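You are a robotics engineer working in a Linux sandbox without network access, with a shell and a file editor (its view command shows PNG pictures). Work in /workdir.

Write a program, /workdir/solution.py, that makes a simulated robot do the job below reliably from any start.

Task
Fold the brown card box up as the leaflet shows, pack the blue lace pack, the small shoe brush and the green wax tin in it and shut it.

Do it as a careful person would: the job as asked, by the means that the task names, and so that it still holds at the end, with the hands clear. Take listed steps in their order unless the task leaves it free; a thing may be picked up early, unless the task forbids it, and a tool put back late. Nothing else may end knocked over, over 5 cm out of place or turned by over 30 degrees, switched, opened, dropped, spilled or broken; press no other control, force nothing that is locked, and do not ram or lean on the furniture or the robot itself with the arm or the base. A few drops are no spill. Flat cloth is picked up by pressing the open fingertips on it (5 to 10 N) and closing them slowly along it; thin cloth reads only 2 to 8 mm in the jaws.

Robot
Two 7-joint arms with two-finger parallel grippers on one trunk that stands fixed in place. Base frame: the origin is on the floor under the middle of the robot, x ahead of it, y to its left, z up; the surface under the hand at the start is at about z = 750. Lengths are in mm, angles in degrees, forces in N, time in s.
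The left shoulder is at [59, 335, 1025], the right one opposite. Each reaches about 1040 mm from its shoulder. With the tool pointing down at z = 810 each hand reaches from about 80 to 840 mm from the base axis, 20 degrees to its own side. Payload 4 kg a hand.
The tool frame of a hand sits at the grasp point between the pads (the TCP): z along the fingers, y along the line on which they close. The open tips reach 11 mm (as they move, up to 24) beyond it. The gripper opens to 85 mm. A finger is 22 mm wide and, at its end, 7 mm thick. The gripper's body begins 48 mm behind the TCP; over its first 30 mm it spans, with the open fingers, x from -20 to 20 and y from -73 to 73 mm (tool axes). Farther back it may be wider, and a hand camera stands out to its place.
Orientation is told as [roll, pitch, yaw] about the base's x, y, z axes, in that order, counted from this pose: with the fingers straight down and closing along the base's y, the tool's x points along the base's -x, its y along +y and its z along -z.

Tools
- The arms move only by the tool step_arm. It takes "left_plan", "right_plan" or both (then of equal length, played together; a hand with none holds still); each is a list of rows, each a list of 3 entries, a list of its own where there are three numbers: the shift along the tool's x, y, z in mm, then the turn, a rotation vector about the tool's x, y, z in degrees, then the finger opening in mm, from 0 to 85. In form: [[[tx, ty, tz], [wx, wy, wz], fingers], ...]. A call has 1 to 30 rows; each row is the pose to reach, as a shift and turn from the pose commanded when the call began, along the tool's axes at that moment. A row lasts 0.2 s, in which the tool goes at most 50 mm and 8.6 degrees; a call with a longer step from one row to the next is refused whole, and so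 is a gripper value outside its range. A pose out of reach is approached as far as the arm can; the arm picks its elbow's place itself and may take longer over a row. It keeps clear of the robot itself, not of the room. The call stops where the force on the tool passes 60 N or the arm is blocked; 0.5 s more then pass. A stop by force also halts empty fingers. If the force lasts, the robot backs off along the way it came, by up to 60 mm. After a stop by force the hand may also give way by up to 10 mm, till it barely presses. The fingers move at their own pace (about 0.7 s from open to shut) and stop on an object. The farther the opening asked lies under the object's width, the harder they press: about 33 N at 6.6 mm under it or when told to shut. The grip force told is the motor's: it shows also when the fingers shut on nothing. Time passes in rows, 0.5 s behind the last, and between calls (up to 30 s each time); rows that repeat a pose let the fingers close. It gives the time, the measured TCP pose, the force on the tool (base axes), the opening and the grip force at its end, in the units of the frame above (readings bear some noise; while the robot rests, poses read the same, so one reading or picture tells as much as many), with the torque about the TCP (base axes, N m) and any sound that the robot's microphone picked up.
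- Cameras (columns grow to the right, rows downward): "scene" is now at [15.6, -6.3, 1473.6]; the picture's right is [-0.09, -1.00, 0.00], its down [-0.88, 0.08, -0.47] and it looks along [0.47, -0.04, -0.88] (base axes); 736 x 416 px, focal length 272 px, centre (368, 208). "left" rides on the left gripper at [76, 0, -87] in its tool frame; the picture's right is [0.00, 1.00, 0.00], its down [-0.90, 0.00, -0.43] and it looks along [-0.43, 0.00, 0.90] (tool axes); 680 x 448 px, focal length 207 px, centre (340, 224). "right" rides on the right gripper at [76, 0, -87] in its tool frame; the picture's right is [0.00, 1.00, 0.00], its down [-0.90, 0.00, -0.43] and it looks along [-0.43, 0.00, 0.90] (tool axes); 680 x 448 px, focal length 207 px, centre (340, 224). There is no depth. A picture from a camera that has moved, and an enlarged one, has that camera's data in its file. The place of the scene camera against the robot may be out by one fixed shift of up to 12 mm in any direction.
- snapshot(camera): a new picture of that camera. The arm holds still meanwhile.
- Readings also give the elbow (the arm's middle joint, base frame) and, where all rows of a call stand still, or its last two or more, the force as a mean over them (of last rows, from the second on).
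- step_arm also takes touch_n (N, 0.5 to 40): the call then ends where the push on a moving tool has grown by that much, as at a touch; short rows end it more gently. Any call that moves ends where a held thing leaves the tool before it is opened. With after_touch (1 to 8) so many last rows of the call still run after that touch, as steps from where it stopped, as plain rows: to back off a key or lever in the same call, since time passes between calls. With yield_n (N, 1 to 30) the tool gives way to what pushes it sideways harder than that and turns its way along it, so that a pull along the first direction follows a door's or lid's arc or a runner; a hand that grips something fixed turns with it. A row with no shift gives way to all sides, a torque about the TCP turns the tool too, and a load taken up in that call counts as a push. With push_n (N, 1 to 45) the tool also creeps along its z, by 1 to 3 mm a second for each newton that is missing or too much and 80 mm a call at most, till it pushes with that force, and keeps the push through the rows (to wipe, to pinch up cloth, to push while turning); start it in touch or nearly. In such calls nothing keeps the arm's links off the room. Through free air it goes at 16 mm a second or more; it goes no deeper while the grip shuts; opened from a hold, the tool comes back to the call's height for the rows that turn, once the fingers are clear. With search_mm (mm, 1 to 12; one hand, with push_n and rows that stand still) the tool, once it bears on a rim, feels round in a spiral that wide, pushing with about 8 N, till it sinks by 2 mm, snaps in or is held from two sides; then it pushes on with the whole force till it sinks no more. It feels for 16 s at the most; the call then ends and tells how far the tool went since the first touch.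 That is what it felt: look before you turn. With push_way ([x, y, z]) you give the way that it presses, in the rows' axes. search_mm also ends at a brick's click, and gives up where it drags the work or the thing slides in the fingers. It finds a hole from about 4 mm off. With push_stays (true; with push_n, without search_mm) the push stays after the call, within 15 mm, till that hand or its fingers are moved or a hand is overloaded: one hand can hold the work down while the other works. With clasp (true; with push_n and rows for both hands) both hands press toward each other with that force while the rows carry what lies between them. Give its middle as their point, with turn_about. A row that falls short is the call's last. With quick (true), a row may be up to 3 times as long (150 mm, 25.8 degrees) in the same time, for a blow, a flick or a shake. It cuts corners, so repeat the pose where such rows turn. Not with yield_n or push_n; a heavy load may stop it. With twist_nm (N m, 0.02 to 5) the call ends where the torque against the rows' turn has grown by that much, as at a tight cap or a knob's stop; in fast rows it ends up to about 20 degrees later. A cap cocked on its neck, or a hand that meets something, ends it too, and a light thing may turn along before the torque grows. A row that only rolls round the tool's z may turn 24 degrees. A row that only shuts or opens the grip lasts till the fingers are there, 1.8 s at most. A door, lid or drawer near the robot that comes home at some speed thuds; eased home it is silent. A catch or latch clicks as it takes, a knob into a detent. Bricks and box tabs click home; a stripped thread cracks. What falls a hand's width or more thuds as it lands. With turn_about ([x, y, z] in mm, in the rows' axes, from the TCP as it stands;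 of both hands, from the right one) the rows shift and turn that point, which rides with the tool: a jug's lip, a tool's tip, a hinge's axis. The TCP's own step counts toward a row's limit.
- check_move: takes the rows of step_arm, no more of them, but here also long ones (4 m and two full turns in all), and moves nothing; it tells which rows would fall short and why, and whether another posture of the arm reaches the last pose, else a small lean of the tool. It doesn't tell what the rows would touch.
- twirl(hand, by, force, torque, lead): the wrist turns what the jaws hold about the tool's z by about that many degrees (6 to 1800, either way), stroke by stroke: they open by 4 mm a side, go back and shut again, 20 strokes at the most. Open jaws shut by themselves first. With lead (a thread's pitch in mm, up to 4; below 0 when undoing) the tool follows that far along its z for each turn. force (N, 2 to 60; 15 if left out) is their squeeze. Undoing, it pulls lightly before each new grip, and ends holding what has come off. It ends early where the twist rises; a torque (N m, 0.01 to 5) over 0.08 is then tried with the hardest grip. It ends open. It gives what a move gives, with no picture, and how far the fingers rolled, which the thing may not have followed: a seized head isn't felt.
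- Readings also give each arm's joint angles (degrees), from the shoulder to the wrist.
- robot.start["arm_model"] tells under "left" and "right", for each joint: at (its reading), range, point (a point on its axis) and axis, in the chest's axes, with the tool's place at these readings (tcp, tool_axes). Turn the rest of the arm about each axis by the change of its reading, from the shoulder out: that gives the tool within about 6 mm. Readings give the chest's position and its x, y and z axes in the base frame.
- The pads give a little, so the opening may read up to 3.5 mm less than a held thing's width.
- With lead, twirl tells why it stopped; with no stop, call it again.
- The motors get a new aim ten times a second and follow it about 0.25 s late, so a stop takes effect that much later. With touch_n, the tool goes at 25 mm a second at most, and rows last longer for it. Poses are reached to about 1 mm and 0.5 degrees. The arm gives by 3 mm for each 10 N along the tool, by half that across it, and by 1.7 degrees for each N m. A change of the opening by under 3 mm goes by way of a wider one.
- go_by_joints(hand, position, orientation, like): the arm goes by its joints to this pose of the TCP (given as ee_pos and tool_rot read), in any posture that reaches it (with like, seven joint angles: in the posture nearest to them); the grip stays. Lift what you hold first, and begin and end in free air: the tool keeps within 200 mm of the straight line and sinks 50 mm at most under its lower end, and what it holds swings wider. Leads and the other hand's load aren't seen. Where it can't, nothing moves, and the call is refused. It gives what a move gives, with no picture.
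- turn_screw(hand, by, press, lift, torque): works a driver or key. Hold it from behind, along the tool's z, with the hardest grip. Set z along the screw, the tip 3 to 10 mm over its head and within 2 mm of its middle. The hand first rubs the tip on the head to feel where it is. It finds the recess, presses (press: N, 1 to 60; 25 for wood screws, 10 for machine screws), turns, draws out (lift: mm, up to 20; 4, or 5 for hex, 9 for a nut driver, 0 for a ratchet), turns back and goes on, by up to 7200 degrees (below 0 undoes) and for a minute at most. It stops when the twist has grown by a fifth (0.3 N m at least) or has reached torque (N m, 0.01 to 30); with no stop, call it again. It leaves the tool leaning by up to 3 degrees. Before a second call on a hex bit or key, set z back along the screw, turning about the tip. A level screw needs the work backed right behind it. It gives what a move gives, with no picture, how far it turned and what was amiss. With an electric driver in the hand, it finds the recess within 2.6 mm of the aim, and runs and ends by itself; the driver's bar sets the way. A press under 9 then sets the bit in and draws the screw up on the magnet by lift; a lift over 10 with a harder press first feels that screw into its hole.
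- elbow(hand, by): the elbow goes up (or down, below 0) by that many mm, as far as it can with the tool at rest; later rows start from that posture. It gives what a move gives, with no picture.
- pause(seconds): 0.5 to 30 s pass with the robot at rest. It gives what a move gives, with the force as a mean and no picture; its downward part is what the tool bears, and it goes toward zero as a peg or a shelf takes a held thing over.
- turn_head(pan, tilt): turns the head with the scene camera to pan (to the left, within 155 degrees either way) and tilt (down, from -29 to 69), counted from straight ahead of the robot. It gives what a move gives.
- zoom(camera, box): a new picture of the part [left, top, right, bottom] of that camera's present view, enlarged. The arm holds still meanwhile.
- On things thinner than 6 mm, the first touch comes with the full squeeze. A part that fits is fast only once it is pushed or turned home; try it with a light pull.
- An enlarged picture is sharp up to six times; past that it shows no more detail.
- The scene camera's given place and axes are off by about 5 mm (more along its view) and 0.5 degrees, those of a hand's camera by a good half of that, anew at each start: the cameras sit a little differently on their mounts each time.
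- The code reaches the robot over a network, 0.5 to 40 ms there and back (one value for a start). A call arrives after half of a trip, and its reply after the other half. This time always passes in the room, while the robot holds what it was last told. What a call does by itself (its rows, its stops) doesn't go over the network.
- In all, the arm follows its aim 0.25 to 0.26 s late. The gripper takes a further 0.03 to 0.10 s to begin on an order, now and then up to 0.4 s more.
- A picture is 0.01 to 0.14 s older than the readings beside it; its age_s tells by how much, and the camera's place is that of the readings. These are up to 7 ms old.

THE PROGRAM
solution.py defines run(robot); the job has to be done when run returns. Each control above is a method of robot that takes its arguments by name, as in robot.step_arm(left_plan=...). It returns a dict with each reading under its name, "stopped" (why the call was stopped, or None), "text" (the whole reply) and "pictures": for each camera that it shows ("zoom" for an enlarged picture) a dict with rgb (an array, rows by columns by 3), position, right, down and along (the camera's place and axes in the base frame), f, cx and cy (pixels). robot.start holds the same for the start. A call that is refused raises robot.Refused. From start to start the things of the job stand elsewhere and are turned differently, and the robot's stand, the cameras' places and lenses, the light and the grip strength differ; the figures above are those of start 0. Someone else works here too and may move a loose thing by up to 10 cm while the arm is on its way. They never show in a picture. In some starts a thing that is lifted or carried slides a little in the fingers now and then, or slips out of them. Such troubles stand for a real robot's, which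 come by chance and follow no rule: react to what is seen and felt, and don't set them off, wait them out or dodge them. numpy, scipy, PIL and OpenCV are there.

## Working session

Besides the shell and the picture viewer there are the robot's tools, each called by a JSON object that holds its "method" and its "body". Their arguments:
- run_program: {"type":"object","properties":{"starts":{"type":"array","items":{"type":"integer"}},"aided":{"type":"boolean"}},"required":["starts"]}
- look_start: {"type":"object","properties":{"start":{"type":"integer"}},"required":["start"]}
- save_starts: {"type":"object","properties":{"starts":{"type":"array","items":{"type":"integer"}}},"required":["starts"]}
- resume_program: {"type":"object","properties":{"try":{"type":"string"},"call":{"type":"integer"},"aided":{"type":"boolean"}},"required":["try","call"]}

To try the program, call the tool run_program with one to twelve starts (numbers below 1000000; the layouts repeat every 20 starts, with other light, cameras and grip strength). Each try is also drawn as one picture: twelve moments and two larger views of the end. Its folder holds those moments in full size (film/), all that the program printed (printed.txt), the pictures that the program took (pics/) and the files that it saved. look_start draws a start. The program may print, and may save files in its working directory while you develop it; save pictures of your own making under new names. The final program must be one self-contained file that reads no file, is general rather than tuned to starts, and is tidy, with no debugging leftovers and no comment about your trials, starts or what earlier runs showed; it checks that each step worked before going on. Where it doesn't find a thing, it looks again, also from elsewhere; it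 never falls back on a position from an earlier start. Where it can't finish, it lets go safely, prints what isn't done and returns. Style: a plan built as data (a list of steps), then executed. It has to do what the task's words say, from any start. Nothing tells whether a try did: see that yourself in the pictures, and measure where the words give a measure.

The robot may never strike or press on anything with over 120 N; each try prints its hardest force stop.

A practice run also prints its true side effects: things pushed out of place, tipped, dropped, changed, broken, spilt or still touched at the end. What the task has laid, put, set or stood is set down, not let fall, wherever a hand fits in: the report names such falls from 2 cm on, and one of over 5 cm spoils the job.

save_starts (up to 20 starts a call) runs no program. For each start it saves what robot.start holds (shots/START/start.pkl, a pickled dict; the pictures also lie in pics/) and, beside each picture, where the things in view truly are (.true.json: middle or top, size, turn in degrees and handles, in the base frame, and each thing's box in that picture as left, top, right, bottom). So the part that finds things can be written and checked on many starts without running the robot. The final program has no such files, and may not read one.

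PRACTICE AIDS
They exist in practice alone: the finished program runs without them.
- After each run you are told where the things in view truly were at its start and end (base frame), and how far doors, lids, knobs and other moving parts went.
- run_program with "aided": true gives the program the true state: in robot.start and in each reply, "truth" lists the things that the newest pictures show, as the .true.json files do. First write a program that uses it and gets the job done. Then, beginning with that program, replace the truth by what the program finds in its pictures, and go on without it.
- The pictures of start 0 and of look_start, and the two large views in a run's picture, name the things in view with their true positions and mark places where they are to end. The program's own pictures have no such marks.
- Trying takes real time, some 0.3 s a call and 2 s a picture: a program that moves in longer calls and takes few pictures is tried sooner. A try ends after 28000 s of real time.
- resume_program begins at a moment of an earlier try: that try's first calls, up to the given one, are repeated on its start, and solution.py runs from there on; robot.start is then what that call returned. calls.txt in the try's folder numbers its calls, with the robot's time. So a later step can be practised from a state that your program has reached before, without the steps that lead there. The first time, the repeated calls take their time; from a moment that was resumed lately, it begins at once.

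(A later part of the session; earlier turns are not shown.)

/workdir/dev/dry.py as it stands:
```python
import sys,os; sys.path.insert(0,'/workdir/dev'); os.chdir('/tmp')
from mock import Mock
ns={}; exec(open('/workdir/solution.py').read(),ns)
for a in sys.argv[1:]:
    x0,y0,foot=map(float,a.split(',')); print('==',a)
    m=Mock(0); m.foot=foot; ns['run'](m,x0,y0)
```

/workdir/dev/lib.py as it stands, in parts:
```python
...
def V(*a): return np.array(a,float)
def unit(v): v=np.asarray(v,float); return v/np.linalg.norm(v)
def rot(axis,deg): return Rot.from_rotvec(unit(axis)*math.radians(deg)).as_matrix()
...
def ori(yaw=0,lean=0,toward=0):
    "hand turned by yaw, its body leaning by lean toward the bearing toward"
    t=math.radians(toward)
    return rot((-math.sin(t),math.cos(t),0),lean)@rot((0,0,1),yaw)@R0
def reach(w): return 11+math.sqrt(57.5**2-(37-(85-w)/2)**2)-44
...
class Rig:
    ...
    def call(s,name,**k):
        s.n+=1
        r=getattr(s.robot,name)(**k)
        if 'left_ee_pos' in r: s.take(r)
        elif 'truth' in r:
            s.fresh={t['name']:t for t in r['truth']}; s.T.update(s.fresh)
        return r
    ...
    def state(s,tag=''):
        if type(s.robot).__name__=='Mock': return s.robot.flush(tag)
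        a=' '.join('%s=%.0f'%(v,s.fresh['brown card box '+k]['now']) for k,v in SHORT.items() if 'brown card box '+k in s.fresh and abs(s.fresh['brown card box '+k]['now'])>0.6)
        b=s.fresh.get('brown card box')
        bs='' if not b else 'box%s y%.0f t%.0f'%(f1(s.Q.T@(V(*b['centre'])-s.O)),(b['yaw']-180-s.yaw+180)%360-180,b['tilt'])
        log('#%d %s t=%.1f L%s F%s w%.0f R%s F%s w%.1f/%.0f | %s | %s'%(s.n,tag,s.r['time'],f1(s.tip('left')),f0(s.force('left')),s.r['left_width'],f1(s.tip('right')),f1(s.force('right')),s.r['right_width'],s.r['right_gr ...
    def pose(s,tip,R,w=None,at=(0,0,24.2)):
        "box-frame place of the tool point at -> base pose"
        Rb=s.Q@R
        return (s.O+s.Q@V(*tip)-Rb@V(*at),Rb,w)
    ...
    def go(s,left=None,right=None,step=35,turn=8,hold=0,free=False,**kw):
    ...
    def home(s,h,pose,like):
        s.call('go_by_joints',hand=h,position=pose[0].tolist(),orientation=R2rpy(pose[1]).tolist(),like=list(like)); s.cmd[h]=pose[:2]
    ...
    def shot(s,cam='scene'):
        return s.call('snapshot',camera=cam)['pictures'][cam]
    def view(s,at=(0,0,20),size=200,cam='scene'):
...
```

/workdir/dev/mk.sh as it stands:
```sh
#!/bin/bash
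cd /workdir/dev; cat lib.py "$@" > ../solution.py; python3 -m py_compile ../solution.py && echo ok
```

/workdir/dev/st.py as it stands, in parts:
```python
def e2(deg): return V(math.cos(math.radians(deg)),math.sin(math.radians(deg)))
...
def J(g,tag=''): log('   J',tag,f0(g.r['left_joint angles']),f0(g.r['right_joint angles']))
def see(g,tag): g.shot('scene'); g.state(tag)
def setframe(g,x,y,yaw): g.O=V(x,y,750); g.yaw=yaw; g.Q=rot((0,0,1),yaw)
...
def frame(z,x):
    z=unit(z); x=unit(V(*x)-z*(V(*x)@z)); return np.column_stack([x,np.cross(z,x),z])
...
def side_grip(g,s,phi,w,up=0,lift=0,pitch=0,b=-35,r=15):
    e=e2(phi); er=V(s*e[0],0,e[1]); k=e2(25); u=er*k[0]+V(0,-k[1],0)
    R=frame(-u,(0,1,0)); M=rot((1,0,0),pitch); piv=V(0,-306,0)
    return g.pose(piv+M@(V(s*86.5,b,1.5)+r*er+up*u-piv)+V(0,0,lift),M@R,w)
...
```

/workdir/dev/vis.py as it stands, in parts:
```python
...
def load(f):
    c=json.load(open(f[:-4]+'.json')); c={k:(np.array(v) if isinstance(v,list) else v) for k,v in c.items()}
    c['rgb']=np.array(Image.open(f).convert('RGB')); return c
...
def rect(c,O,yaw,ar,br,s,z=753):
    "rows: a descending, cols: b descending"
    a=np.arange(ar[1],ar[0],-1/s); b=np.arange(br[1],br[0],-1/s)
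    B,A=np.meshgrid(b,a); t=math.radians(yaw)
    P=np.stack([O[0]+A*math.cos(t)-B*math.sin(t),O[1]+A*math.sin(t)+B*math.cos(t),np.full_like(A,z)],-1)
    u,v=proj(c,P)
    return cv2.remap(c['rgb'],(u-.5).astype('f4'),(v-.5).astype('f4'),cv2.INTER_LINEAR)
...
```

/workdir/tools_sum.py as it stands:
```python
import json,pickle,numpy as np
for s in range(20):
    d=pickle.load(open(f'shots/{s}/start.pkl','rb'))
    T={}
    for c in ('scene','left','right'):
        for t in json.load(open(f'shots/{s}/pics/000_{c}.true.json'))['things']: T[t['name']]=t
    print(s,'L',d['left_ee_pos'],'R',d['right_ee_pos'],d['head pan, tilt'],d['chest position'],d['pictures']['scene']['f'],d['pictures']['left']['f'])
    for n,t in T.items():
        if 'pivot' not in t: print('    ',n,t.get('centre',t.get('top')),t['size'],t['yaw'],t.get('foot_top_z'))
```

```bash
cd /workdir/dev
cat >> st.py <<'E'
def lid_frame(beta,lam):
    e=e2(beta); t=e2(beta+lam)
    return V(0,-76.5-47.7*e[0],1.5+47.7*e[1]),V(0,-t[0],t[1]),V(0,t[1],t[0])
def wall_grip(g,w,up=0,pitch=0,dz=0):
    R=ori(180,22,180); M=rot((1,0,0),-pitch); piv=V(0,78,0)
    return g.pose(piv+M@(V(-35,73.3,18)-up*R[:,2]-piv)+V(0,0,dz),M@R,w)
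def back_tip(g,phi,lean=40,m=16,out=0,up=0,lift=0):
    e=e2(phi); P=V(76.5,1.5)+1.5*V(e[1],-e[0])+229*e-m*e2(max(phi,90-lean))
    return g.pose((0,-P[0]-out,P[1]+up+lift),ori(0,lean,270),0,(0,6.5,24.2))
def raise_back(g):
    g.go(left=wall_grip(g,0,pitch=5.5,dz=1),right=[back_tip(g,0,out=25,up=60),back_tip(g,0,out=20,lift=23)],step=20); see(g,'lift')
    g.go(right=back_tip(g,0,lift=23))
    f=lambda p:max(0,1-p/12); A=(3,6,9,12,16,22,30,40,50,60,70,80,88,96,104)
    g.go(right=[back_tip(g,p,lift=23*f(p)) for p in A],left=[wall_grip(g,0,pitch=5.5*f(p),dz=f(p)-4*(1-f(p))) for p in A],step=45); see(g,'back up')
    g.call('pause',seconds=2)
    g.go(right=[back_tip(g,p) for p in (90,75,60,48)]+[back_tip(g,48,out=25),back_tip(g,48,out=25,up=90)]); see(g,'rest')
def crease(s,beta,lam):
    "point on the crease, outward, forward, along"
    H,u,n=lid_frame(beta,lam)
    if s: return H+V(82.5*s,0,0)+103*u,V(s,0,0),n,u
    return H+143.1*u+V(25,0,0),u,n,V(1,0,0)
def fork(g,s,beta,lam,psi,w,up=0):
    C,A,n,ax=crease(s,beta,lam); c=e2(psi); e=A*c[0]+n*c[1]; t=e2(15 if s else 90)
    k=ax*t[0]+e*t[1]
    return g.pose(C+(23 if s else 16)*e+up*k,frame(-k,e if s else -ax),w,(0,0,reach(w)))
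def vee(g,s,beta,lam,psi,up=0,back=0,w=None):
    C,A,n,ax=crease(s,beta,lam); c=e2(psi); r=28
    B=V(r*c[0]+1.5*c[1],r*c[1]-1.5*c[0]); F=V(min(-14,B[0]),-1.5); d=unit(B-F)
    if s: t=e2(22); k=ax*t[0]+A*t[1]
    else: k=A*d[1]-n*d[0]
    PB=C+A*B[0]+n*B[1]; PA=C+A*F[0]+n*F[1]
    if s: PA=PA+ax*((PB-PA)@k)/(ax@k)
    gap=np.linalg.norm(PB-PA); y=unit(PB-PA); x=np.cross(y,-k); inw=-A*d[1]+n*d[0]
    x=x*np.sign(x@inw) if s else -ax
    return g.pose((PA+PB)/2+up*k-back*n,frame(-k,x),gap if w is None else w,(11 if s else 0,0,reach(gap)))
def tuck(g,s,rest,top=168):
    b0,l0=rest; work=(74,6) if s else (28,0)
    g.go(right=[fork(g,s,b0,l0,0,70,up=100 if s else 60)],free=True)
    g.go(right=fork(g,s,b0,l0,0,70),step=25); see(g,'fork in')
    g.go(right=[fork(g,s,b0,l0,0,w) for w in (50,30,15,0)],hold=1); see(g,'fork shut')
    mix=lambda t:(b0+(work[0]-b0)*t,l0+(work[1]-l0)*t)
    g.go(right=[fork(g,s,*mix(min(1,p/60)),p,0) for p in range(7,106,7)],hold=3); see(g,'forked'); g.view((0,-100,100),400)
    g.go(right=[fork(g,s,*mix((p-56)/49),p,0) for p in range(98,55,-7)]); 
    g.go(right=[fork(g,s,b0,l0,56,w) for w in (12,24)],hold=1)
    g.go(right=fork(g,s,b0,l0,56,24,up=95 if s else 50)); see(g,'fork out')
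    g.go(right=[vee(g,s,b0,l0,35,up=100 if s else 40,back=25),vee(g,s,b0,l0,35,back=25)],free=True); see(g,'vee in')
    mix=lambda t:(b0+(88-b0)*t,l0+(6-l0)*t)
    g.go(right=[vee(g,s,*mix(t),35) for t in np.linspace(0,1,6)],step=20); see(g,'vee up')
    g.go(right=[vee(g,s,88,6,p) for p in np.linspace(35,110,10)]); see(g,'vee 110')
    g.go(right=[vee(g,s,88,6,p) for p in (122,134,145,157,top)],hold=2); see(g,'vee flat'); g.view((0,-100,100),400)
    g.call('pause',seconds=2)
    g.go(right=[vee(g,s,88,6,p) for p in (150,135,120,105,90,80)]); see(g,'vee open')
    g.go(right=[vee(g,s,*mix(t),80) for t in (.75,.5,.25,0)]+[vee(g,s,b0,l0,80,back=12),vee(g,s,b0,l0,80,back=12,up=100 if s else 50)]); see(g,'rest')
E
cat > e2.py <<'E'
def lidnow(g):
    if type(g.robot).__name__=='Mock': return (50,6)
    return (g.T['brown card box back wall']['now'],g.T['brown card box lid']['now'])
def run(robot,x0=446,y0=-150):
    g=Rig(robot); g.shot('scene'); setframe(g,x0,y0,-3.6)
    if type(robot).__name__=='Mock':
        g.home('left',g.pose((0,73,68),ori(180),26),[20,30,0,100,0,45,-20]); g.go(right=side_grip(g,1,89,0)); g.state('pre')
    g.w['right']=0; g.w['left']=26
    g.go(left=[wall_grip(g,30,up=55),wall_grip(g,30),wall_grip(g,18),wall_grip(g,0)],hold=2); see(g,'wall')
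    g.go(right=[side_grip(g,1,89,w) for w in (10,20)]+[side_grip(g,1,89,20,up=70),g.pose((0,-200,130),ori(-45,15,270),0),back_tip(g,0,out=25,up=90)])
    raise_back(g); g.view((0,-100,100),400)
    tuck(g,-1,lidnow(g))
    tuck(g,1,lidnow(g))
    tuck(g,0,lidnow(g)); g.view((0,-100,100),400)
E
./mk.sh st.py e2.py; python3 dry.py 446,-150,660
```

```text
ok
== 446,-150,660
pre            t=  6 Rj=34 hh=2 arm=9 BAD hh,arm L[46, 45, -1, 77, 1, 57, -43] R[-21, 49, -33, 101, -1, 33, 86]
wall           t=  8 Lj=40 Rj=44 hh=55 
lift           t= 14 Lj=36 tab=49 Rj=1 BAD Rj L[68, 41, 16, 109, 18, 14, -71] R[-82, 87, -82, 94, 48, 74, 174]
back up        t= 18 Lj=36 tab=49 Rj=5 hh=56 
rest           t= 23 Lj=41 Rj=19 
fork in        t= 25 Lj=41 Rj=4 
fork shut      t= 27 Lj=41 Rj=4 
forked         t= 31 Lj=41 Rj=3 hh=5 arm=20 BAD hh,arm L[70, 43, 16, 104, 19, 22, -73] R[-19, 23, -52, 113, 22, 60, 28]
fork out       t= 35 Lj=41 Rj=10 hh=28 arm=43 
vee in         t= 38 Lj=41 Rj=1 BAD Rj L[70, 43, 16, 104, 19, 22, -73] R[-98, 43, -72, 144, 4, 16, 87]
vee up         t= 41 Rreach=-5 Lj=41 Rj=0 hh=0 arm=-4 BAD Rreach,Rj,hh,arm L[70, 43, 16, 104, 19, 22, -73] R[-75, -6, -105, 135, 21, 29, 17]
vee 110        t= 43 Lj=41 Rj=10 hh=-1 arm=-11 BAD hh,arm L[70, 43, 16, 104, 19, 22, -73] R[-75, -17, -99, 134, -5, 26, -12]
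vee flat       t= 45 Lj=41 Rj=11 hh=16 arm=25 BAD arm L[70, 43, 16, 104, 19, 22, -73] R[-81, -18, -99, 133, -11, 26, -15]
vee open       t= 50 Lj=41 Rj=11 hh=5 arm=3 BAD hh,arm L[70, 43, 16, 104, 19, 22, -73] R[-74, -13, -100, 134, 5, 27, 2]
rest           t= 52 Rreach=-5 Lj=41 Rj=0 hh=29 arm=28 BAD Rreach,Rj L[70, 43, 16, 104, 19, 22, -73] R[-174, -35, -79, 135, -47, 99, 148]
fork in        t= 56 Rreach=-23 Lj=41 Rj=1 BAD Rreach,Rj L[70, 43, 16, 104, 19, 22, -73] R[-171, -63, -115, 73, -65, 113, 54]
fork shut      t= 57 Lj=41 Rj=3 BAD Rj L[70, 43, 16, 104, 19, 22, -73] R[-172, -62, -116, 72, -65, 113, 53]
forked         t= 61 Lj=41 Rj=7 arm=14 BAD arm L[70, 43, 16, 104, 19, 22, -73] R[-126, -45, -107, 95, -41, 70, 127]
fork out       t= 66 Lj=41 Rj=9 arm=36 
vee in         t= 68 Rreach=-43 Lj=41 Rj=0 BAD Rreach,Rj L[70, 43, 16, 104, 19, 22, -73] R[-174, -66, -114, 68, -62, 117, 168]
vee up         t= 71 Lj=41 Rj=0 arm=48 BAD Rj L[70, 43, 16, 104, 19, 22, -73] R[-146, -62, -107, 59, -47, 111, 130]
vee 110        t= 74 Lj=41 Rj=2 arm=48 BAD Rj L[70, 43, 16, 104, 19, 22, -73] R[-151, -52, -136, 62, -28, 99, 173]
vee flat       t= 76 Lj=41 Rj=0 BAD Rj L[70, 43, 16, 104, 19, 22, -73] R[-161, -45, -161, 67, -12, 92, 175]
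vee open       t= 80 Lj=41 Rj=0 BAD Rj L[70, 43, 16, 104, 19, 22, -73] R[-155, -51, -145, 61, -23, 98, 145]
rest           t= 83 Rreach=-52 Lj=41 Rj=0 BAD Rreach,Rj L[70, 43, 16, 104, 19, 22, -73] R[-175, -56, -123, 55, -54, 117, 175]
fork in        t= 86 Rreach=-90 Lj=41 Rj=0 BAD Rreach,Rj L[70, 43, 16, 104, 19, 22, -73] R[-175, -16, -170, 106, -15, 57, 175]
fork shut      t= 87 Rreach=-83 Lj=41 Rj=0 BAD Rreach,Rj L[70, 43, 16, 104, 19, 22, -73] R[-175, -16, -169, 105, -15, 58, 175]
forked         t= 91 Rreach=-77 Lj=41 Rj=0 BAD Rreach,Rj L[70, 43, 16, 104, 19, 22, -73] R[-139, -42, -148, 105, 25, 54, 145]
fork out       t= 95 Lj=41 Rj=10 
vee in         t= 99 Rreach=-275 Lj=41 tab=36 Rj=0 BAD Rreach,Rj L[70, 43, 16, 104, 19, 22, -73] R[-175, -50, -126, 84, -93, 112, 174]
vee up         t=102 Rreach=-261 Lj=41 Rj=0 BAD Rreach,Rj L[70, 43, 16, 104, 19, 22, -73] R[-175, -16, -173, 100, -38, 65, 174]
vee 110        t=105 Rreach=-111 Lj=41 Rj=0 BAD Rreach,Rj L[70, 43, 16, 104, 19, 22, -73] R[-169, -20, -175, 101, -11, 58, 175]
vee flat       t=107 Lj=41 Rj=4 hh=51 
vee open       t=111 Rreach=-55 Lj=41 Rj=0 hh=52 BAD Rreach,Rj L[70, 43, 16, 104, 19, 22, -73] R[-168, -16, -175, 104, -20, 55, 172]
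rest           t=113 Rreach=-179 Lj=41 Rj=0 BAD Rreach,Rj L[70, 43, 16, 104, 19, 22, -73] R[-168, -4, -151, 111, -33, 63, 172]
```

```bash
cd /workdir; python3 tools_sum.py | cut -c1-220; python3 -c "
import pickle
s=pickle.load(open('shots/0/start.pkl','rb'))
for h in ('left','right'): print(s['arm_model'][h]['range'])
import json; print([t['name'] for t in json.load(open('shots/3/pics/000_scene.true.json'))])"
```

```text
0 L [471.2, 270.1, 1001.8] R [509.4, -188.8, 1012.9] [-5.0, 61.8] [-0.0, 0.0, 1024.8] 271.9 206.9
     brown card box [478.0, -141.0, 751.0] [173.0, 153.0, 3.0] 169.0 [750.0, 753.0]
     blue lace pack [572.0, 273.0, 759.0] [80.0, 40.0, 19.0] 110.0 [750.0, 769.0]
     brown card box inside [478.0, -143.0, 753.0] [146.0, 116.0] 169.0 None
     small shoe brush [479.0, 139.0, 760.0] [85.0, 28.0, 21.0] -42.0 [750.0, 771.0]
     green wax tin [315.0, 201.0, 760.0] [52.0, 52.0, 20.0] 30.0 [750.0, 770.0]
1 L [485.6, 244.0, 1046.0] R [522.0, -149.5, 998.8] [6.2, 60.6] [0.0, -0.1, 1025.0] 310.9 206.9
     brown card box [466.0, -100.0, 751.0] [173.0, 153.0, 3.0] 150.0 [750.0, 753.0]
     blue lace pack [318.0, 229.0, 759.0] [80.0, 40.0, 19.0] -52.0 [750.0, 769.0]
     brown card box inside [466.0, -101.0, 753.0] [146.0, 116.0] 150.0 None
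     small shoe brush [498.0, 230.0, 760.0] [85.0, 28.0, 21.0] 121.0 [750.0, 771.0]
     green wax tin [478.0, 127.0, 760.0] [52.0, 52.0, 20.0] 99.0 [750.0, 770.0]
     leaflet [739.0, -49.0, 883.0] [420.0, 193.0, 265.0] -88.0 [750.0, 1015.0]
2 L [509.5, 365.6, 1005.4] R [531.7, -111.2, 1024.8] [7.5, 59.0] [-0.2, -0.0, 1024.8] 283.8 206.9
     brown card box [470.0, -48.0, 751.0] [173.0, 153.0, 3.0] -178.0 [750.0, 753.0]
     blue lace pack [302.0, 95.0, 759.0] [80.0, 40.0, 19.0] 40.0 [750.0, 769.0]
     brown card box inside [470.0, -49.0, 753.0] [146.0, 116.0] -178.0 None
     small shoe brush [445.0, 271.0, 760.0] [85.0, 28.0, 21.0] -145.0 [750.0, 771.0]
     green wax tin [633.0, 155.0, 760.0] [52.0, 52.0, 20.0] 45.0 [750.0, 770.0]
     leaflet [791.0, -177.0, 883.0] [420.0, 193.0, 265.0] -92.0 [750.0, 1015.0]
3 L [418.9, 189.8, 1068.1] R [443.5, -121.8, 1059.2] [-24.5, 68.8] [-0.1, -0.1, 1024.7] 260.4 206.9
     brown card box [473.0, -114.0, 751.0] [173.0, 153.0, 3.0] -180.0 [750.0, 753.0]
     blue lace pack [308.0, 67.0, 759.0] [80.0, 40.0, 19.0] -61.0 [750.0, 769.0]
     brown card box inside [473.0, -116.0, 753.0] [146.0, 116.0] -180.0 None
     small shoe brush [642.0, 154.0, 760.0] [85.0, 28.0, 21.0] 157.0 [750.0, 771.0]
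     green wax tin [464.0, 183.0, 760.0] [52.0, 52.0, 20.0] -89.0 [750.0, 770.0]
4 L [418.6, 190.1, 1075.6] R [448.4, -102.0, 1091.0] [-21.6, 68.8] [-0.1, 0.0, 1024.8] 329.0 206.9
     brown card box [326.0, -141.0, 751.0] [173.0, 153.0, 3.0] 173.0 [750.0, 753.0]
     blue lace pack [246.0, 98.0, 759.0] [80.0, 40.0, 19.0] 113.0 [750.0, 769.0]
     brown card box inside [326.0, -142.0, 753.0] [146.0, 116.0] 173.0 None
     small shoe brush [328.0, 203.0, 760.0] [85.0, 28.0, 21.0] -164.0 [750.0, 771.0]
     green wax tin [476.0, 186.0, 760.0] [52.0, 52.0, 20.0] -77.0 [750.0, 770.0]
     leaflet [685.0, -54.0, 883.0] [420.0, 193.0, 265.0] -92.0 [750.0, 1015.0]
5 L [486.0, 243.7, 990.4] R [514.9, -173.5, 1001.6] [-4.5, 59.0] [-0.1, -0.0, 1024.9] 312.7 206.9
     brown card box [463.0, -118.0, 751.0] [173.0, 153.0, 3.0] -168.0 [750.0, 753.0]
     blue lace pack [364.0, 143.0, 759.0] [80.0, 40.0, 19.0] 27.0 [750.0, 769.0]
     brown card box inside [463.0, -120.0, 753.0] [146.0, 116.0] -168.0 None
     small shoe brush [474.0, 212.0, 760.0] [85.0, 28.0, 21.0] 108.0 [750.0, 771.0]
     green wax tin [684.0, 172.0, 760.0] [52.0, 52.0, 20.0] 104.0 [750.0, 770.0]
6 L [474.0, 265.4, 1089.2] R [516.1, -170.0, 1012.1] [3.1, 59.9] [0.0, 0.1, 1024.7] 281.2 206.9
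     brown card box [379.0, -95.0, 751.0] [173.0, 153.0, 3.0] -148.0 [750.0, 753.0]
     blue lace pack [467.0, 269.0, 759.0] [80.0, 40.0, 19.0] -88.0 [750.0, 769.0]
     brown card box inside [380.0, -96.0, 753.0] [146.0, 116.0] -148.0 None
     small shoe brush [576.0, 180.0, 760.0] [85.0, 28.0, 21.0] 27.0 [750.0, 771.0]
     green wax tin [555.0, 285.0, 760.0] [52.0, 52.0, 20.0] -43.0 [750.0, 770.0]
     leaflet [714.0, -126.0, 883.0] [420.0, 193.0, 265.0] -79.0 [750.0, 1015.0]
7 L [484.8, 245.6, 1072.1] R [525.1, -139.7, 1034.6] [32.7, 68.8] [-0.0, -0.0, 1024.7] 265.4 206.9
     brown card box [373.0, -41.0, 751.0] [173.0, 153.0, 3.0] -172.0 [750.0, 753.0]
     blue lace pack [424.0, 238.0, 759.0] [80.0, 40.0, 19.0] 87.0 [750.0, 769.0]
     brown card box inside [374.0, -42.0, 753.0] [146.0, 116.0] -172.0 None
     small shoe brush [587.0, 202.0, 760.0] [85.0, 28.0, 21.0] 87.0 [750.0, 771.0]
     green wax tin [629.0, 86.0, 760.0] [52.0, 52.0, 20.0] -162.0 [750.0, 770.0]
     leaflet [712.0, -223.0, 883.0] [420.0, 193.0, 265.0] -103.0 [750.0, 1015.0]
8 L [470.7, 271.5, 1056.7] R [514.8, -173.2, 1017.6] [-4.5, 64.5] [-0.0, 0.1, 1024.6] 249.2 206.9
     brown card box [451.0, -60.0, 751.0] [173.0, 153.0, 3.0] -179.0 [750.0, 753.0]
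     blue lace pack [413.0, 253.0, 759.0] [80.0, 40.0, 19.0] 87.0 [750.0, 769.0]
     brown card box inside [451.0, -62.0, 753.0] [146.0, 116.0] -179.0 None
     small shoe brush [543.0, 218.0, 760.0] [85.0, 28.0, 21.0] -24.0 [750.0, 771.0]
     green wax tin [257.0, 79.0, 760.0] [52.0, 52.0, 20.0] 103.0 [750.0, 770.0]
     leaflet [721.0, -65.0, 883.0] [420.0, 193.0, 265.0] -82.0 [750.0, 1015.0]
9 L [481.2, 252.4, 1073.2] R [414.5, -198.7, 1081.9] [7.2, 57.7] [-0.0, -0.1, 1024.9] 300.3 206.9
     brown card box [470.0, -149.0, 751.0] [173.0, 153.0, 3.0] 154.0 [750.0, 753.0]
     blue lace pack [423.0, 227.0, 759.0] [80.0, 40.0, 19.0] 5.0 [750.0, 769.0]
     brown card box inside [469.0, -151.0, 753.0] [146.0, 116.0] 154.0 None
     small shoe brush [503.0, 166.0, 760.0] [85.0, 28.0, 21.0] -179.0 [750.0, 771.0]
     green wax tin [631.0, 212.0, 760.0] [52.0, 52.0, 20.0] 164.0 [750.0, 770.0]
10 L [438.5, 320.8, 1086.0] R [376.1, -4.7, 1032.2] [11.7, 59.4] [0.1, -0.0, 1024.7] 286.8 206.9
     brown card box [396.0, -54.0, 751.0] [173.0, 153.0, 3.0] -162.0 [750.0, 753.0]
     blue lace pack [295.0, 223.0, 759.0] [80.0, 40.0, 19.0] -127.0 [750.0, 769.0]
     brown card box inside [396.0, -55.0, 753.0] [146.0, 116.0] -162.0 None
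     small shoe brush [424.0, 278.0, 760.0] [85.0, 28.0, 21.0] 52.0 [750.0, 771.0]
     green wax tin [581.0, 261.0, 760.0] [52.0, 52.0, 20.0] -177.0 [750.0, 770.0]
11 L [517.0, 355.0, 1024.5] R [446.7, -109.5, 1067.8] [7.4, 61.2] [0.1, -0.0, 1024.7] 272.0 206.9
     brown card box [367.0, -48.0, 751.0] [173.0, 153.0, 3.0] 170.0 [750.0, 753.0]
     blue lace pack [336.0, 278.0, 759.0] [80.0, 40.0, 19.0] -133.0 [750.0, 769.0]
     brown card box inside [367.0, -50.0, 753.0] [146.0, 116.0] 170.0 None
     small shoe brush [441.0, 290.0, 760.0] [85.0, 28.0, 21.0] 68.0 [750.0, 771.0]
     green wax tin [547.0, 185.0, 760.0] [52.0, 52.0, 20.0] -114.0 [750.0, 770.0]
     leaflet [675.0, -150.0, 883.0] [420.0, 193.0, 265.0] -91.0 [750.0, 1015.0]
12 L [445.9, 310.5, 1079.8] R [447.3, -106.6, 1086.6] [21.1, 58.8] [0.2, -0.1, 1024.9] 250.7 206.9
     brown card box [523.0, -67.0, 751.0] [173.0, 153.0, 3.0] -172.0 [750.0, 753.0]
     blue lace pack [353.0, 296.0, 759.0] [80.0, 40.0, 19.0] 119.0 [750.0, 769.0]
     brown card box inside [523.0, -69.0, 753.0] [146.0, 116.0] -172.0 None
     small shoe brush [410.0, 142.0, 760.0] [85.0, 28.0, 21.0] -7.0 [750.0, 771.0]
     green wax tin [518.0, 276.0, 760.0] [52.0, 52.0, 20.0] 62.0 [750.0, 770.0]
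13 L [477.2, 260.2, 1000.8] R [487.5, -240.3, 1013.8] [-3.6, 59.4] [-0.0, -0.1, 1024.8] 329.4 206.9
     brown card box [457.0, -134.0, 751.0] [173.0, 153.0, 3.0] 134.0 [750.0, 753.0]
     blue lace pack [392.0, 86.0, 759.0] [80.0, 40.0, 19.0] -172.0 [750.0, 769.0]
     brown card box inside [455.0, -135.0, 753.0] [146.0, 116.0] 134.0 None
     small shoe brush [427.0, 232.0, 760.0] [85.0, 28.0, 21.0] -120.0 [750.0, 771.0]
     green wax tin [520.0, 91.0, 760.0] [52.0, 52.0, 20.0] -97.0 [750.0, 770.0]
     leaflet [756.0, -187.0, 883.0] [420.0, 193.0, 265.0] -93.0 [750.0, 1015.0]
14 L [523.5, 345.0, 1039.5] R [451.1, -89.1, 1053.8] [18.4, 61.4] [0.0, 0.1, 1024.9] 279.5 206.9
     brown card box [423.0, -54.0, 751.0] [173.0, 153.0, 3.0] -166.0 [750.0, 753.0]
     blue lace pack [461.0, 252.0, 759.0] [80.0, 40.0, 19.0] 20.0 [750.0, 769.0]
     brown card box inside [423.0, -56.0, 753.0] [146.0, 116.0] -166.0 None
     small shoe brush [485.0, 340.0, 760.0] [85.0, 28.0, 21.0] 137.0 [750.0, 771.0]
     green wax tin [588.0, 132.0, 760.0] [52.0, 52.0, 20.0] 80.0 [750.0, 770.0]
15 L [481.7, 251.3, 1076.1] R [444.4, -117.5, 1067.7] [6.9, 58.7] [-0.1, 0.0, 1024.8] 309.9 206.9
     brown card box [425.0, -105.0, 751.0] [173.0, 153.0, 3.0] 155.0 [750.0, 753.0]
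     blue lace pack [421.0, 231.0, 759.0] [80.0, 40.0, 19.0] -81.0 [750.0, 769.0]
     brown card box inside [425.0, -107.0, 753.0] [146.0, 116.0] 155.0 None
     small shoe brush [489.0, 144.0, 760.0] [85.0, 28.0, 21.0] 90.0 [750.0, 771.0]
     green wax tin [605.0, 139.0, 760.0] [52.0, 52.0, 20.0] 0.0 [750.0, 770.0]
16 L [477.7, 259.0, 1060.2] R [532.3, -109.6, 994.4] [3.0, 59.1] [-0.1, 0.1, 1024.6] 304.7 206.9
     brown card box [436.0, -103.0, 751.0] [173.0, 153.0, 3.0] 150.0 [750.0, 753.0]
     blue lace pack [352.0, 171.0, 759.0] [80.0, 40.0, 19.0] -145.0 [750.0, 769.0]
     brown card box inside [435.0, -105.0, 753.0] [146.0, 116.0] 150.0 None
     small shoe brush [558.0, 254.0, 760.0] [85.0, 28.0, 21.0] -159.0 [750.0, 771.0]
     green wax tin [468.0, 153.0, 760.0] [52.0, 52.0, 20.0] 162.0 [750.0, 770.0]
     leaflet [762.0, -210.0, 883.0] [420.0, 193.0, 265.0] -85.0 [750.0, 1015.0]
17 L [488.8, 238.2, 1035.8] R [512.7, -180.3, 1022.2] [11.0, 58.3] [-0.0, -0.1, 1024.9] 266.1 206.9
     brown card box [443.0, -96.0, 751.0] [173.0, 153.0, 3.0] 157.0 [750.0, 753.0]
     blue lace pack [425.0, 358.0, 759.0] [80.0, 40.0, 19.0] -126.0 [750.0, 769.0]
     brown card box inside [442.0, -97.0, 753.0] [146.0, 116.0] 157.0 None
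     small shoe brush [385.0, 160.0, 760.0] [85.0, 28.0, 21.0] -179.0 [750.0, 771.0]
     green wax tin [581.0, 169.0, 760.0] [52.0, 52.0, 20.0] 143.0 [750.0, 770.0]
     leaflet [716.0, -145.0, 883.0] [420.0, 193.0, 265.0] -100.0 [750.0, 1015.0]
18 L [445.5, 311.1, 1072.4] R [524.0, -142.7, 1026.3] [11.8, 57.9] [0.3, -0.0, 1024.8] 295.1 206.9
     brown card box [424.0, -24.0, 751.0] [173.0, 153.0, 3.0] 157.0 [750.0, 753.0]
     blue lace pack [472.0, 258.0, 759.0] [80.0, 40.0, 19.0] -44.0 [750.0, 769.0]
     brown card box inside [424.0, -26.0, 753.0] [146.0, 116.0] 157.0 None
     small shoe brush [329.0, 233.0, 760.0] [85.0, 28.0, 21.0] 139.0 [750.0, 771.0]
     green wax tin [624.0, 203.0, 760.0] [52.0, 52.0, 20.0] -164.0 [750.0, 770.0]
     leaflet [747.0, -145.0, 883.0] [420.0, 193.0, 265.0] -96.0 [750.0, 1015.0]
19 L [416.3, 433.2, 1091.5] R [376.3, 1.7, 987.2] [43.3, 65.9] [0.0, 0.0, 1024.9] 320.4 206.9
     brown card box [345.0, 40.0, 751.0] [173.0, 153.0, 3.0] -174.0 [750.0, 753.0]
     blue lace pack [588.0, 339.0, 759.0] [80.0, 40.0, 19.0] 80.0 [750.0, 769.0]
     brown card box inside [345.0, 39.0, 753.0] [146.0, 116.0] -174.0 None
     small shoe brush [451.0, 329.0, 760.0] [85.0, 28.0, 21.0] -86.0 [750.0, 771.0]
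     green wax tin [347.0, 337.0, 760.0] [52.0, 52.0, 20.0] 41.0 [750.0, 770.0]
[[-175.0, 175.0], [-126.0, 126.0], [-175.0, 175.0], [2.0, 145.0], [-175.0, 175.0], [-117.0, 117.0], [-175.0, 175.0]]
[[-175.0, 175.0], [-126.0, 126.0], [-175.0, 175.0], [2.0, 145.0], [-175.0, 175.0], [-117.0, 117.0], [-175.0, 175.0]]Traceback (most recent call last):
  File "<string>", line 5, in <module>
    import json; print([t['name'] for t in json.load(open('shots/3/pics/000_scene.true.json'))])
                        ~^^^^^^^^
TypeError: string indices must be integers, not 'str'
```

```bash
cd /workdir/dev; python3 -c "
from vis import *
ims=[]
for n in range(20):
    c=load('../shots/%d/pics/000_scene.png'%n)
    im=np.ascontiguousarray(rect(c,(0,0),0,(150,850),(-750,550),0.28,750))
    for x in (200,300,400,500,600,700): cv2.line(im,(0,int((850-x)*.28)),(8,int((850-x)*.28)),(255,255,0),1)
    cv2.line(im,(0,int((850-550)*.28)),(364,int((850-550)*.28)),(255,255,0),1); cv2.line(im,(154,0),(154,200),(255,255,0),1)
    cv2.putText(im,str(n),(3,14),0,.5,(255,0,0),1); ims.append(im)
Image.fromarray(np.vstack([np.hstack(ims[i:i+4]) for i in range(0,20,4)])).save('../tmp/m2.png')"
```

```text
(no output)
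```

View /workdir/tmp/m2.png

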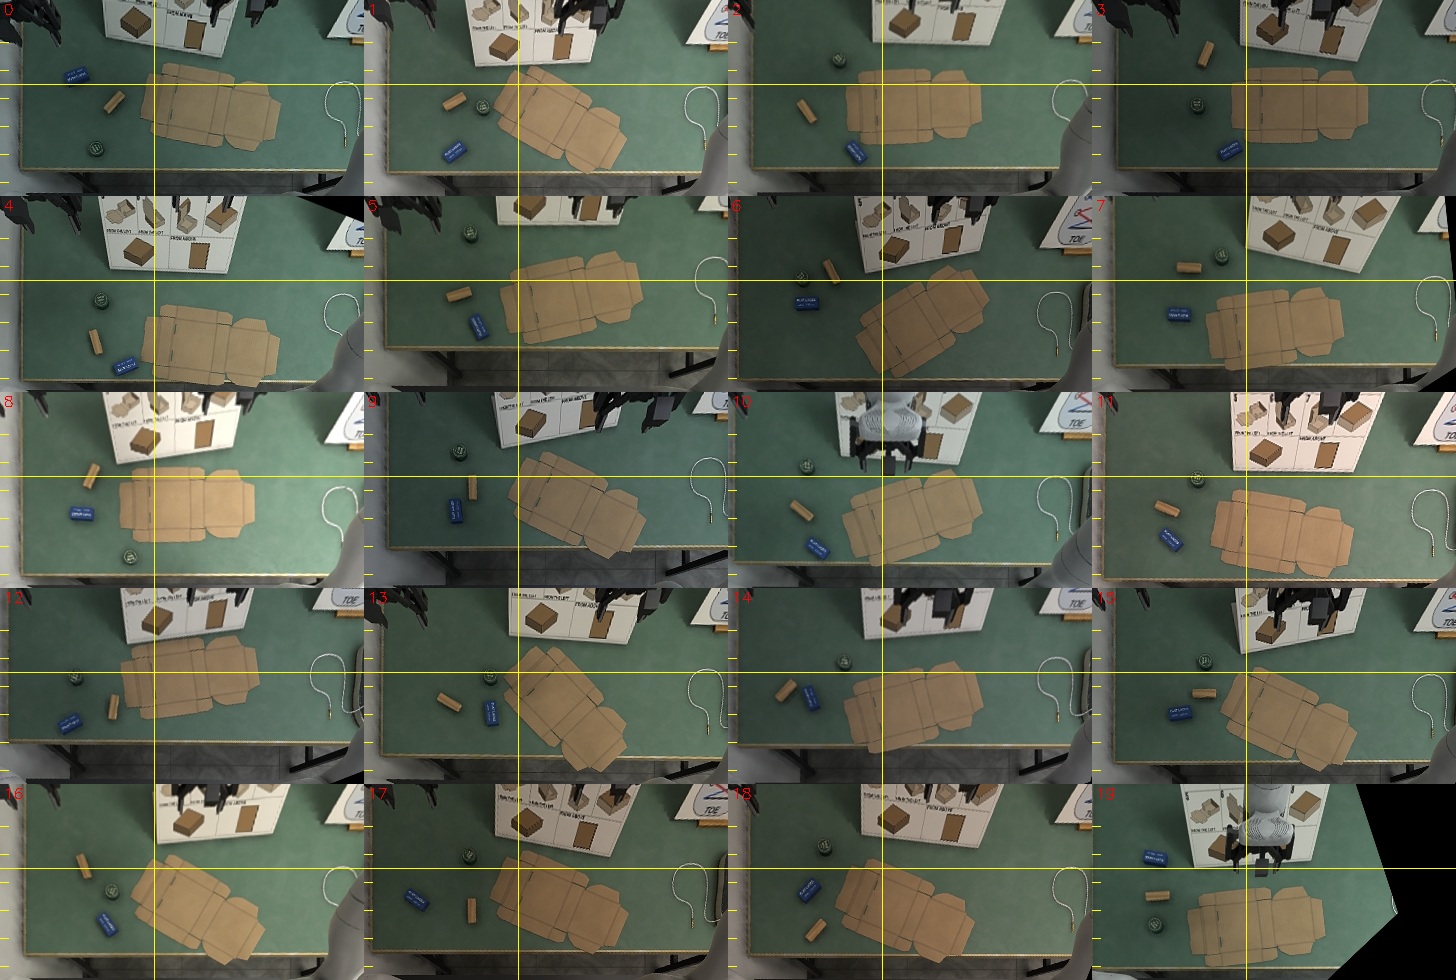

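```bash
cd /workdir/dev; python3 - <<'E'
s=open('st.py').read()
s=s.replace("R=ori(180,22,180); M=rot((1,0,0),-pitch)","R=ori(180); M=rot((1,0,0),-pitch)").replace("V(-35,73.3,18)","V(0,73.3,12)")
s=s.replace("ori(0,lean,270),0,(0,6.5,24.2))","ori(180,lean,270),0,(0,-6.5,24.2))")
s=s.replace("frame(-k,e if s else -ax),w,(0,0,reach(w)))","frame(-k,s*e if s else ax),w,(0,0,reach(w)))")
s=s.replace("t=e2(15 if s else 90)","t=e2(12 if s else 90)")
s=s.replace("x=x*np.sign(x@inw) if s else -ax","x=-s*x*np.sign(x@inw) if s else ax").replace("(11 if s else 0,0,reach(gap))","(-11*s,0,reach(gap))").replace("if s: t=e2(22)","if s: t=e2(18)")
open('st.py','w').write(s)
E
cat > e2.py <<'E'
def lidnow(g):
    if type(g.robot).__name__=='Mock': return (50,6)
    return (g.T['brown card box back wall']['now'],g.T['brown card box lid']['now'])
def run(robot,x0=480,y0=-70):
    g=Rig(robot); g.shot('scene'); setframe(g,446,-150,-3.6)
    if type(robot).__name__=='Mock':
        g.go(right=side_grip(g,1,89,0)); g.home('left',g.pose((0,73,68),ori(180),26),[20,30,0,100,0,45,-20]);  g.state('pre')
    g.w['right']=0; g.w['left']=26
    g.go(left=[wall_grip(g,30,up=55),wall_grip(g,30),wall_grip(g,18),wall_grip(g,0)],hold=2); see(g,'wall')
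    g.go(right=[side_grip(g,1,89,w) for w in (10,20)]+[side_grip(g,1,89,20,up=70),g.pose((0,-200,130),ori(-60,15,270),0)])
    setframe(g,x0,y0,0); g.go(left=wall_grip(g,0),step=15,turn=3)
    g.home('right',back_tip(g,0,out=25,up=90),[-45,40,-40,95,30,60,-20]); J(g)
    raise_back(g); g.view((0,-100,100),400)
    tuck(g,-1,lidnow(g))
    tuck(g,1,lidnow(g))
    tuck(g,0,lidnow(g)); g.view((0,-100,100),400)
E
./mk.sh st.py e2.py; python3 dry.py 480,-70,660 445,-100,555 445,-20,555| grep -E "BAD|=="
```

```text
ok
== 480,-70,660
forked         t= 97 Rj=40 hh=2 arm=-16 BAD hh,arm L[36, 47, -2, 87, 2, 46, -39] R[22, 45, -12, 91, 45, 77, -56]
fork out       t=101 Rj=34 hh=7 arm=-5 BAD hh,arm L[36, 47, -2, 87, 2, 46, -39] R[13, 31, -23, 82, 30, 83, -41]
== 445,-100,555
vee up         t= 45 Rj=2 hh=45 arm=57 BAD Rj L[42, 46, -2, 89, 2, 45, -44] R[-10, 12, -59, 128, 40, 43, -9]
rest           t= 56 Rj=2 hh=47 arm=58 BAD Rj L[42, 46, -2, 89, 2, 45, -44] R[-113, 21, -82, 133, -24, 48, 80]
forked         t= 97 Rj=38 hh=2 arm=-16 BAD hh,arm L[42, 46, -2, 89, 2, 45, -44] R[18, 42, -15, 101, 48, 74, -61]
fork out       t=101 Rj=37 hh=7 arm=-5 BAD hh,arm L[42, 46, -2, 89, 2, 45, -44] R[7, 26, -27, 91, 30, 80, -42]
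== 445,-20,555
fork in        t= 29 Lj=45 Rj=1 BAD Rj L[34, 42, -2, 100, 3, 38, -38] R[-60, 33, -71, 144, -10, 8, 4]
fork shut      t= 30 Lj=45 Rj=2 BAD Rj L[34, 42, -2, 100, 3, 38, -38] R[-64, 32, -73, 143, -10, 11, 4]
vee in         t= 43 Rreach=-9 Lj=45 Rj=1 BAD Rreach,Rj L[34, 42, -2, 100, 3, 38, -38] R[-70, 52, -87, 144, 75, 21, -10]
vee up         t= 46 Rreach=-8 Lj=45 Rj=1 hh=45 arm=57 BAD Rreach,Rj L[34, 42, -2, 100, 3, 38, -38] R[3, 27, -68, 119, 53, 60, -31]
rest           t= 57 Rreach=-5 Lj=45 Rj=0 hh=47 arm=58 BAD Rreach,Rj L[34, 42, -2, 100, 3, 38, -38] R[-88, 58, -119, 140, 47, 44, -25]
forked         t= 98 Lj=45 Rj=29 hh=2 arm=-16 BAD hh,arm L[34, 42, -2, 100, 3, 38, -38] R[18, 49, -30, 91, 50, 88, -69]
fork out       t=102 Lj=45 Rj=27 hh=7 arm=-5 BAD hh,arm L[34, 42, -2, 100, 3, 38, -38] R[9, 35, -41, 82, 36, 90, -55]
```

```bash
cd /workdir/dev; python3 - <<'E'
s=open('st.py').read()
s=s.replace("R=ori(180); M=rot((1,0,0),-pitch)","R=ori(180,10,180); M=rot((1,0,0),-pitch)").replace("V(0,73.3,12)","V(-30,73.3,14)")
s=s.replace("t=e2(12 if s else 90)","t=e2(12 if s else 78)").replace("V(25,0,0),u,n","V(30,0,0),u,n").replace("else (28,0)","else (24,0)")
open('st.py','w').write(s)
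s=open('e2.py').read()
s=s.replace("setframe(g,x0,y0,0)","setframe(g,x0,y0,12)")
open('e2.py','w').write(s)
E
./mk.sh st.py e2.py; python3 dry.py 480,-70,660 435,-100,555 435,-20,555| grep -E "BAD|==|forked|vee in"
```

```text
ok
== 480,-70,660
forked         t= 34 Lj=44 Rj=21 hh=46 arm=55 
vee in         t= 42 Lj=44 Rj=21 
vee up         t= 45 Lj=44 Rj=17 hh=1 arm=13 BAD hh,arm L[53, 42, 8, 101, 6, 32, -64] R[-2, 14, -43, 124, 36, 37, 14]
vee 110        t= 48 Lj=44 Rj=21 hh=-1 arm=-5 BAD hh,arm L[53, 42, 8, 101, 6, 32, -64] R[11, 14, -30, 122, 34, 35, -41]
vee flat       t= 50 Lj=44 Rj=23 hh=18 arm=16 BAD arm L[53, 42, 8, 101, 6, 32, -64] R[11, 15, -28, 121, 33, 35, -50]
vee open       t= 54 Lj=44 Rj=22 hh=0 arm=-5 BAD hh,arm L[53, 42, 8, 101, 6, 32, -64] R[5, 14, -37, 123, 36, 37, -18]
rest           t= 57 Lj=44 Rj=17 hh=21 arm=21 BAD arm L[53, 42, 8, 101, 6, 32, -64] R[-83, 38, -77, 117, -1, 47, 55]
fork in        t= 60 Lj=44 leaf=37 Rj=3 BAD Rj L[53, 42, 8, 101, 6, 32, -64] R[-17, 65, -41, 48, 4, 91, 6]
forked         t= 66 Lj=44 leaf=52 Rj=26 hh=33 
vee in         t= 74 Rreach=-15 Lj=44 leaf=35 Rj=3 BAD Rreach,Rj L[53, 42, 8, 101, 6, 32, -64] R[-12, 68, -27, 37, -5, 102, -54]
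rest           t= 89 Rreach=-12 Lj=44 leaf=33 Rj=1 BAD Rreach,Rj L[53, 42, 8, 101, 6, 32, -64] R[-13, 69, -43, 20, 9, 116, -29]
fork in        t= 91 Rreach=-2 Lj=44 Rj=1 BAD Rreach,Rj L[53, 42, 8, 101, 6, 32, -64] R[-26, 54, -41, 65, 0, 87, 10]
forked         t= 97 Lj=44 Rj=29 
vee in         t=105 Lj=44 tab=37 leaf=19 Rj=12 
== 435,-100,555
lift           t= 16 Lj=37 leaf=-2 Rj=34 hh=53 BAD leaf L[58, 38, 8, 108, 4, 24, -67] R[-57, 72, -54, 79, 19, 70, 22]
back up        t= 21 Lj=37 leaf=1 Rj=43 hh=54 BAD leaf L[60, 41, 9, 102, 6, 33, -70] R[-42, 44, -68, 102, 0, 54, -5]
forked         t= 34 Lj=43 Rj=15 hh=46 arm=55 
vee in         t= 42 Lj=43 Rj=17 
vee up         t= 45 Lj=43 Rj=10 hh=1 arm=13 BAD hh,arm L[60, 41, 9, 102, 6, 33, -70] R[-22, 8, -62, 131, 34, 35, 15]
vee 110        t= 48 Lj=43 Rj=14 hh=-1 arm=-5 BAD hh,arm L[60, 41, 9, 102, 6, 33, -70] R[-6, 9, -48, 130, 35, 34, -43]
vee flat       t= 50 Lj=43 Rj=15 hh=18 arm=16 BAD arm L[60, 41, 9, 102, 6, 33, -70] R[-5, 11, -44, 129, 35, 34, -53]
vee open       t= 54 Lj=43 Rj=14 hh=0 arm=-5 BAD hh,arm L[60, 41, 9, 102, 6, 33, -70] R[-12, 9, -54, 131, 35, 34, -18]
rest           t= 57 Lj=43 Rj=10 hh=21 arm=21 BAD arm L[60, 41, 9, 102, 6, 33, -70] R[-94, 37, -79, 120, -2, 52, 62]
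fork in        t= 60 Lj=43 leaf=-12 Rj=14 BAD leaf L[60, 41, 9, 102, 6, 33, -70] R[-24, 60, -42, 62, 4, 84, 8]
fork shut      t= 62 Lj=43 leaf=-11 Rj=31 BAD leaf L[60, 41, 9, 102, 6, 33, -70] R[-24, 60, -42, 60, 4, 86, 8]
forked         t= 66 Lj=43 leaf=3 Rj=33 hh=33 BAD leaf L[60, 41, 9, 102, 6, 33, -70] R[-13, 42, -58, 89, 41, 68, 64]
vee in         t= 74 Lj=43 leaf=-14 Rj=0 BAD leaf,Rj L[60, 41, 9, 102, 6, 33, -70] R[-20, 63, -34, 54, 1, 94, -54]
vee up         t= 77 Lj=43 leaf=-8 Rj=23 BAD leaf L[60, 41, 9, 102, 6, 33, -70] R[11, 50, -23, 57, 16, 94, -87]
rest           t= 89 Lj=43 leaf=-15 Rj=2 BAD leaf,Rj L[60, 41, 9, 102, 6, 33, -70] R[-18, 66, -42, 30, 7, 115, -27]
forked         t= 97 Lj=43 leaf=36 Rj=32 
vee in         t=105 Lj=43 tab=37 leaf=-29 Rj=14 BAD leaf L[60, 41, 9, 102, 6, 33, -70] R[-53, 95, -58, 66, -18, 96, 30]
vee up         t=108 Lj=43 leaf=-12 Rj=23 BAD leaf L[60, 41, 9, 102, 6, 33, -70] R[-46, 59, -59, 95, -16, 61, 20]
== 435,-20,555
lift           t= 17 Lj=25 leaf=-2 Rj=34 hh=53 BAD leaf L[50, 34, 7, 120, 5, 17, -61] R[-52, 70, -55, 87, 18, 60, 15]
back up        t= 21 Lj=25 leaf=1 Rj=44 hh=54 BAD leaf L[54, 37, 10, 115, 7, 24, -65] R[-31, 44, -67, 101, 1, 48, -13]
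forked         t= 35 Lj=30 Rj=13 hh=46 arm=55 
vee in         t= 43 Lj=30 Rj=11 
vee up         t= 46 Lj=30 Rj=9 hh=1 arm=13 BAD hh,arm L[54, 37, 10, 115, 7, 24, -65] R[19, 12, -33, 124, 34, 39, 4]
vee 110        t= 48 Lj=30 Rj=21 hh=-1 arm=-5 BAD hh,arm L[54, 37, 10, 115, 7, 24, -65] R[29, 13, -23, 122, 33, 38, -51]
vee flat       t= 51 Lj=30 Rj=23 hh=18 arm=16 BAD arm L[54, 37, 10, 115, 7, 24, -65] R[28, 14, -21, 121, 32, 38, -60]
vee open       t= 55 Lj=30 Rj=22 hh=0 arm=-5 BAD hh,arm L[54, 37, 10, 115, 7, 24, -65] R[23, 13, -30, 123, 35, 39, -29]
rest           t= 58 Lj=30 Rj=9 hh=21 arm=21 BAD arm L[54, 37, 10, 115, 7, 24, -65] R[-85, 23, -73, 127, -23, 45, 73]
fork in        t= 61 Lj=30 leaf=-12 Rj=19 BAD leaf L[54, 37, 10, 115, 7, 24, -65] R[-14, 58, -35, 63, -4, 80, 7]
fork shut      t= 62 Lj=30 leaf=-11 Rj=36 BAD leaf L[54, 37, 10, 115, 7, 24, -65] R[-14, 58, -35, 62, -4, 81, 6]
forked         t= 67 Lj=30 leaf=3 Rj=37 hh=33 BAD leaf L[54, 37, 10, 115, 7, 24, -65] R[3, 42, -48, 82, 35, 69, 62]
vee in         t= 75 Lj=30 leaf=-14 Rj=6 BAD leaf L[54, 37, 10, 115, 7, 24, -65] R[-10, 60, -23, 56, -10, 90, -54]
vee up         t= 78 Lj=30 leaf=-8 Rj=18 BAD leaf L[54, 37, 10, 115, 7, 24, -65] R[23, 54, -12, 46, 8, 99, -88]
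rest           t= 89 Lj=30 leaf=-15 Rj=8 BAD leaf L[54, 37, 10, 115, 7, 24, -65] R[-12, 63, -35, 35, -2, 109, -31]
forked         t= 98 Lj=30 leaf=36 Rj=32 
vee in         t=106 Lj=30 tab=37 leaf=-29 Rj=24 BAD leaf L[54, 37, 10, 115, 7, 24, -65] R[-48, 93, -55, 75, -24, 85, 36]
vee up         t=109 Lj=30 leaf=-12 Rj=34 BAD leaf L[54, 37, 10, 115, 7, 24, -65] R[-36, 56, -55, 98, -24, 53, 22]
```

```bash
cd /workdir/dev; python3 - <<'E'
s=open('st.py').read()
s=s.replace("R=ori(180,10,180); M=rot((1,0,0),-pitch)","R=ori(180); M=rot((1,0,0),-pitch)").replace("V(-30,73.3,14)","V(-6,73.3,12)")
s=s.replace("t=e2(12 if s else 78)","t=e2(12 if s else 74)")
s+='''def slide(g,x,y,yaw):
    setframe(g,x,y,yaw); g.go(left=wall_grip(g,0),step=15,turn=3); g.go(left=wall_grip(g,0,dz=-4))
'''
open('st.py','w').write(s)
s=open('e2.py').read()
s=s.replace("setframe(g,x0,y0,12); g.go(left=wall_grip(g,0),step=15,turn=3)","slide(g,x0,y0,4)")
s=s.replace("    tuck(g,1,lidnow(g))","    slide(g,x0-50,y0,0); tuck(g,1,lidnow(g))")
open('e2.py','w').write(s)
E
./mk.sh st.py e2.py; python3 dry.py 480,-70,660 448,-100,555 448,-20,555| grep -E "BAD|==|forked|vee in"
```

```text
ok
== 480,-70,660
forked         t= 34 Rj=14 arm=69 
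vee in         t= 43 Rj=11 
forked         t= 68 Rj=44 hh=24 arm=32 
vee in         t= 77 Rj=20 
forked         t= 99 Rj=30 arm=69 
vee in         t=107 tab=37 Rj=24 
== 448,-100,555
forked         t= 34 Rj=10 arm=69 
vee in         t= 43 Rj=9 
forked         t= 68 Lj=48 Rj=45 hh=24 arm=32 
vee in         t= 76 Lj=48 Rj=22 
forked         t= 99 Lj=48 Rj=34 arm=69 
vee in         t=107 Lj=48 tab=37 Rj=27 
== 448,-20,555
forked         t= 35 Lj=44 Rj=7 arm=69 
vee in         t= 44 Lj=44 Rj=2 BAD Rj L[35, 41, -1, 101, 2, 37, -42] R[-52, 26, -45, 143, -66, 21, 142]
vee up         t= 46 Lj=44 Rj=2 hh=40 arm=53 BAD Rj L[35, 41, -1, 101, 2, 37, -42] R[32, 13, -23, 121, 32, 43, -4]
forked         t= 69 Lj=36 Rj=45 hh=24 arm=32 
vee in         t= 77 Lj=36 Rj=28 
forked         t=100 Lj=36 Rj=30 
vee in         t=108 Lj=36 tab=37 Rj=25 
```

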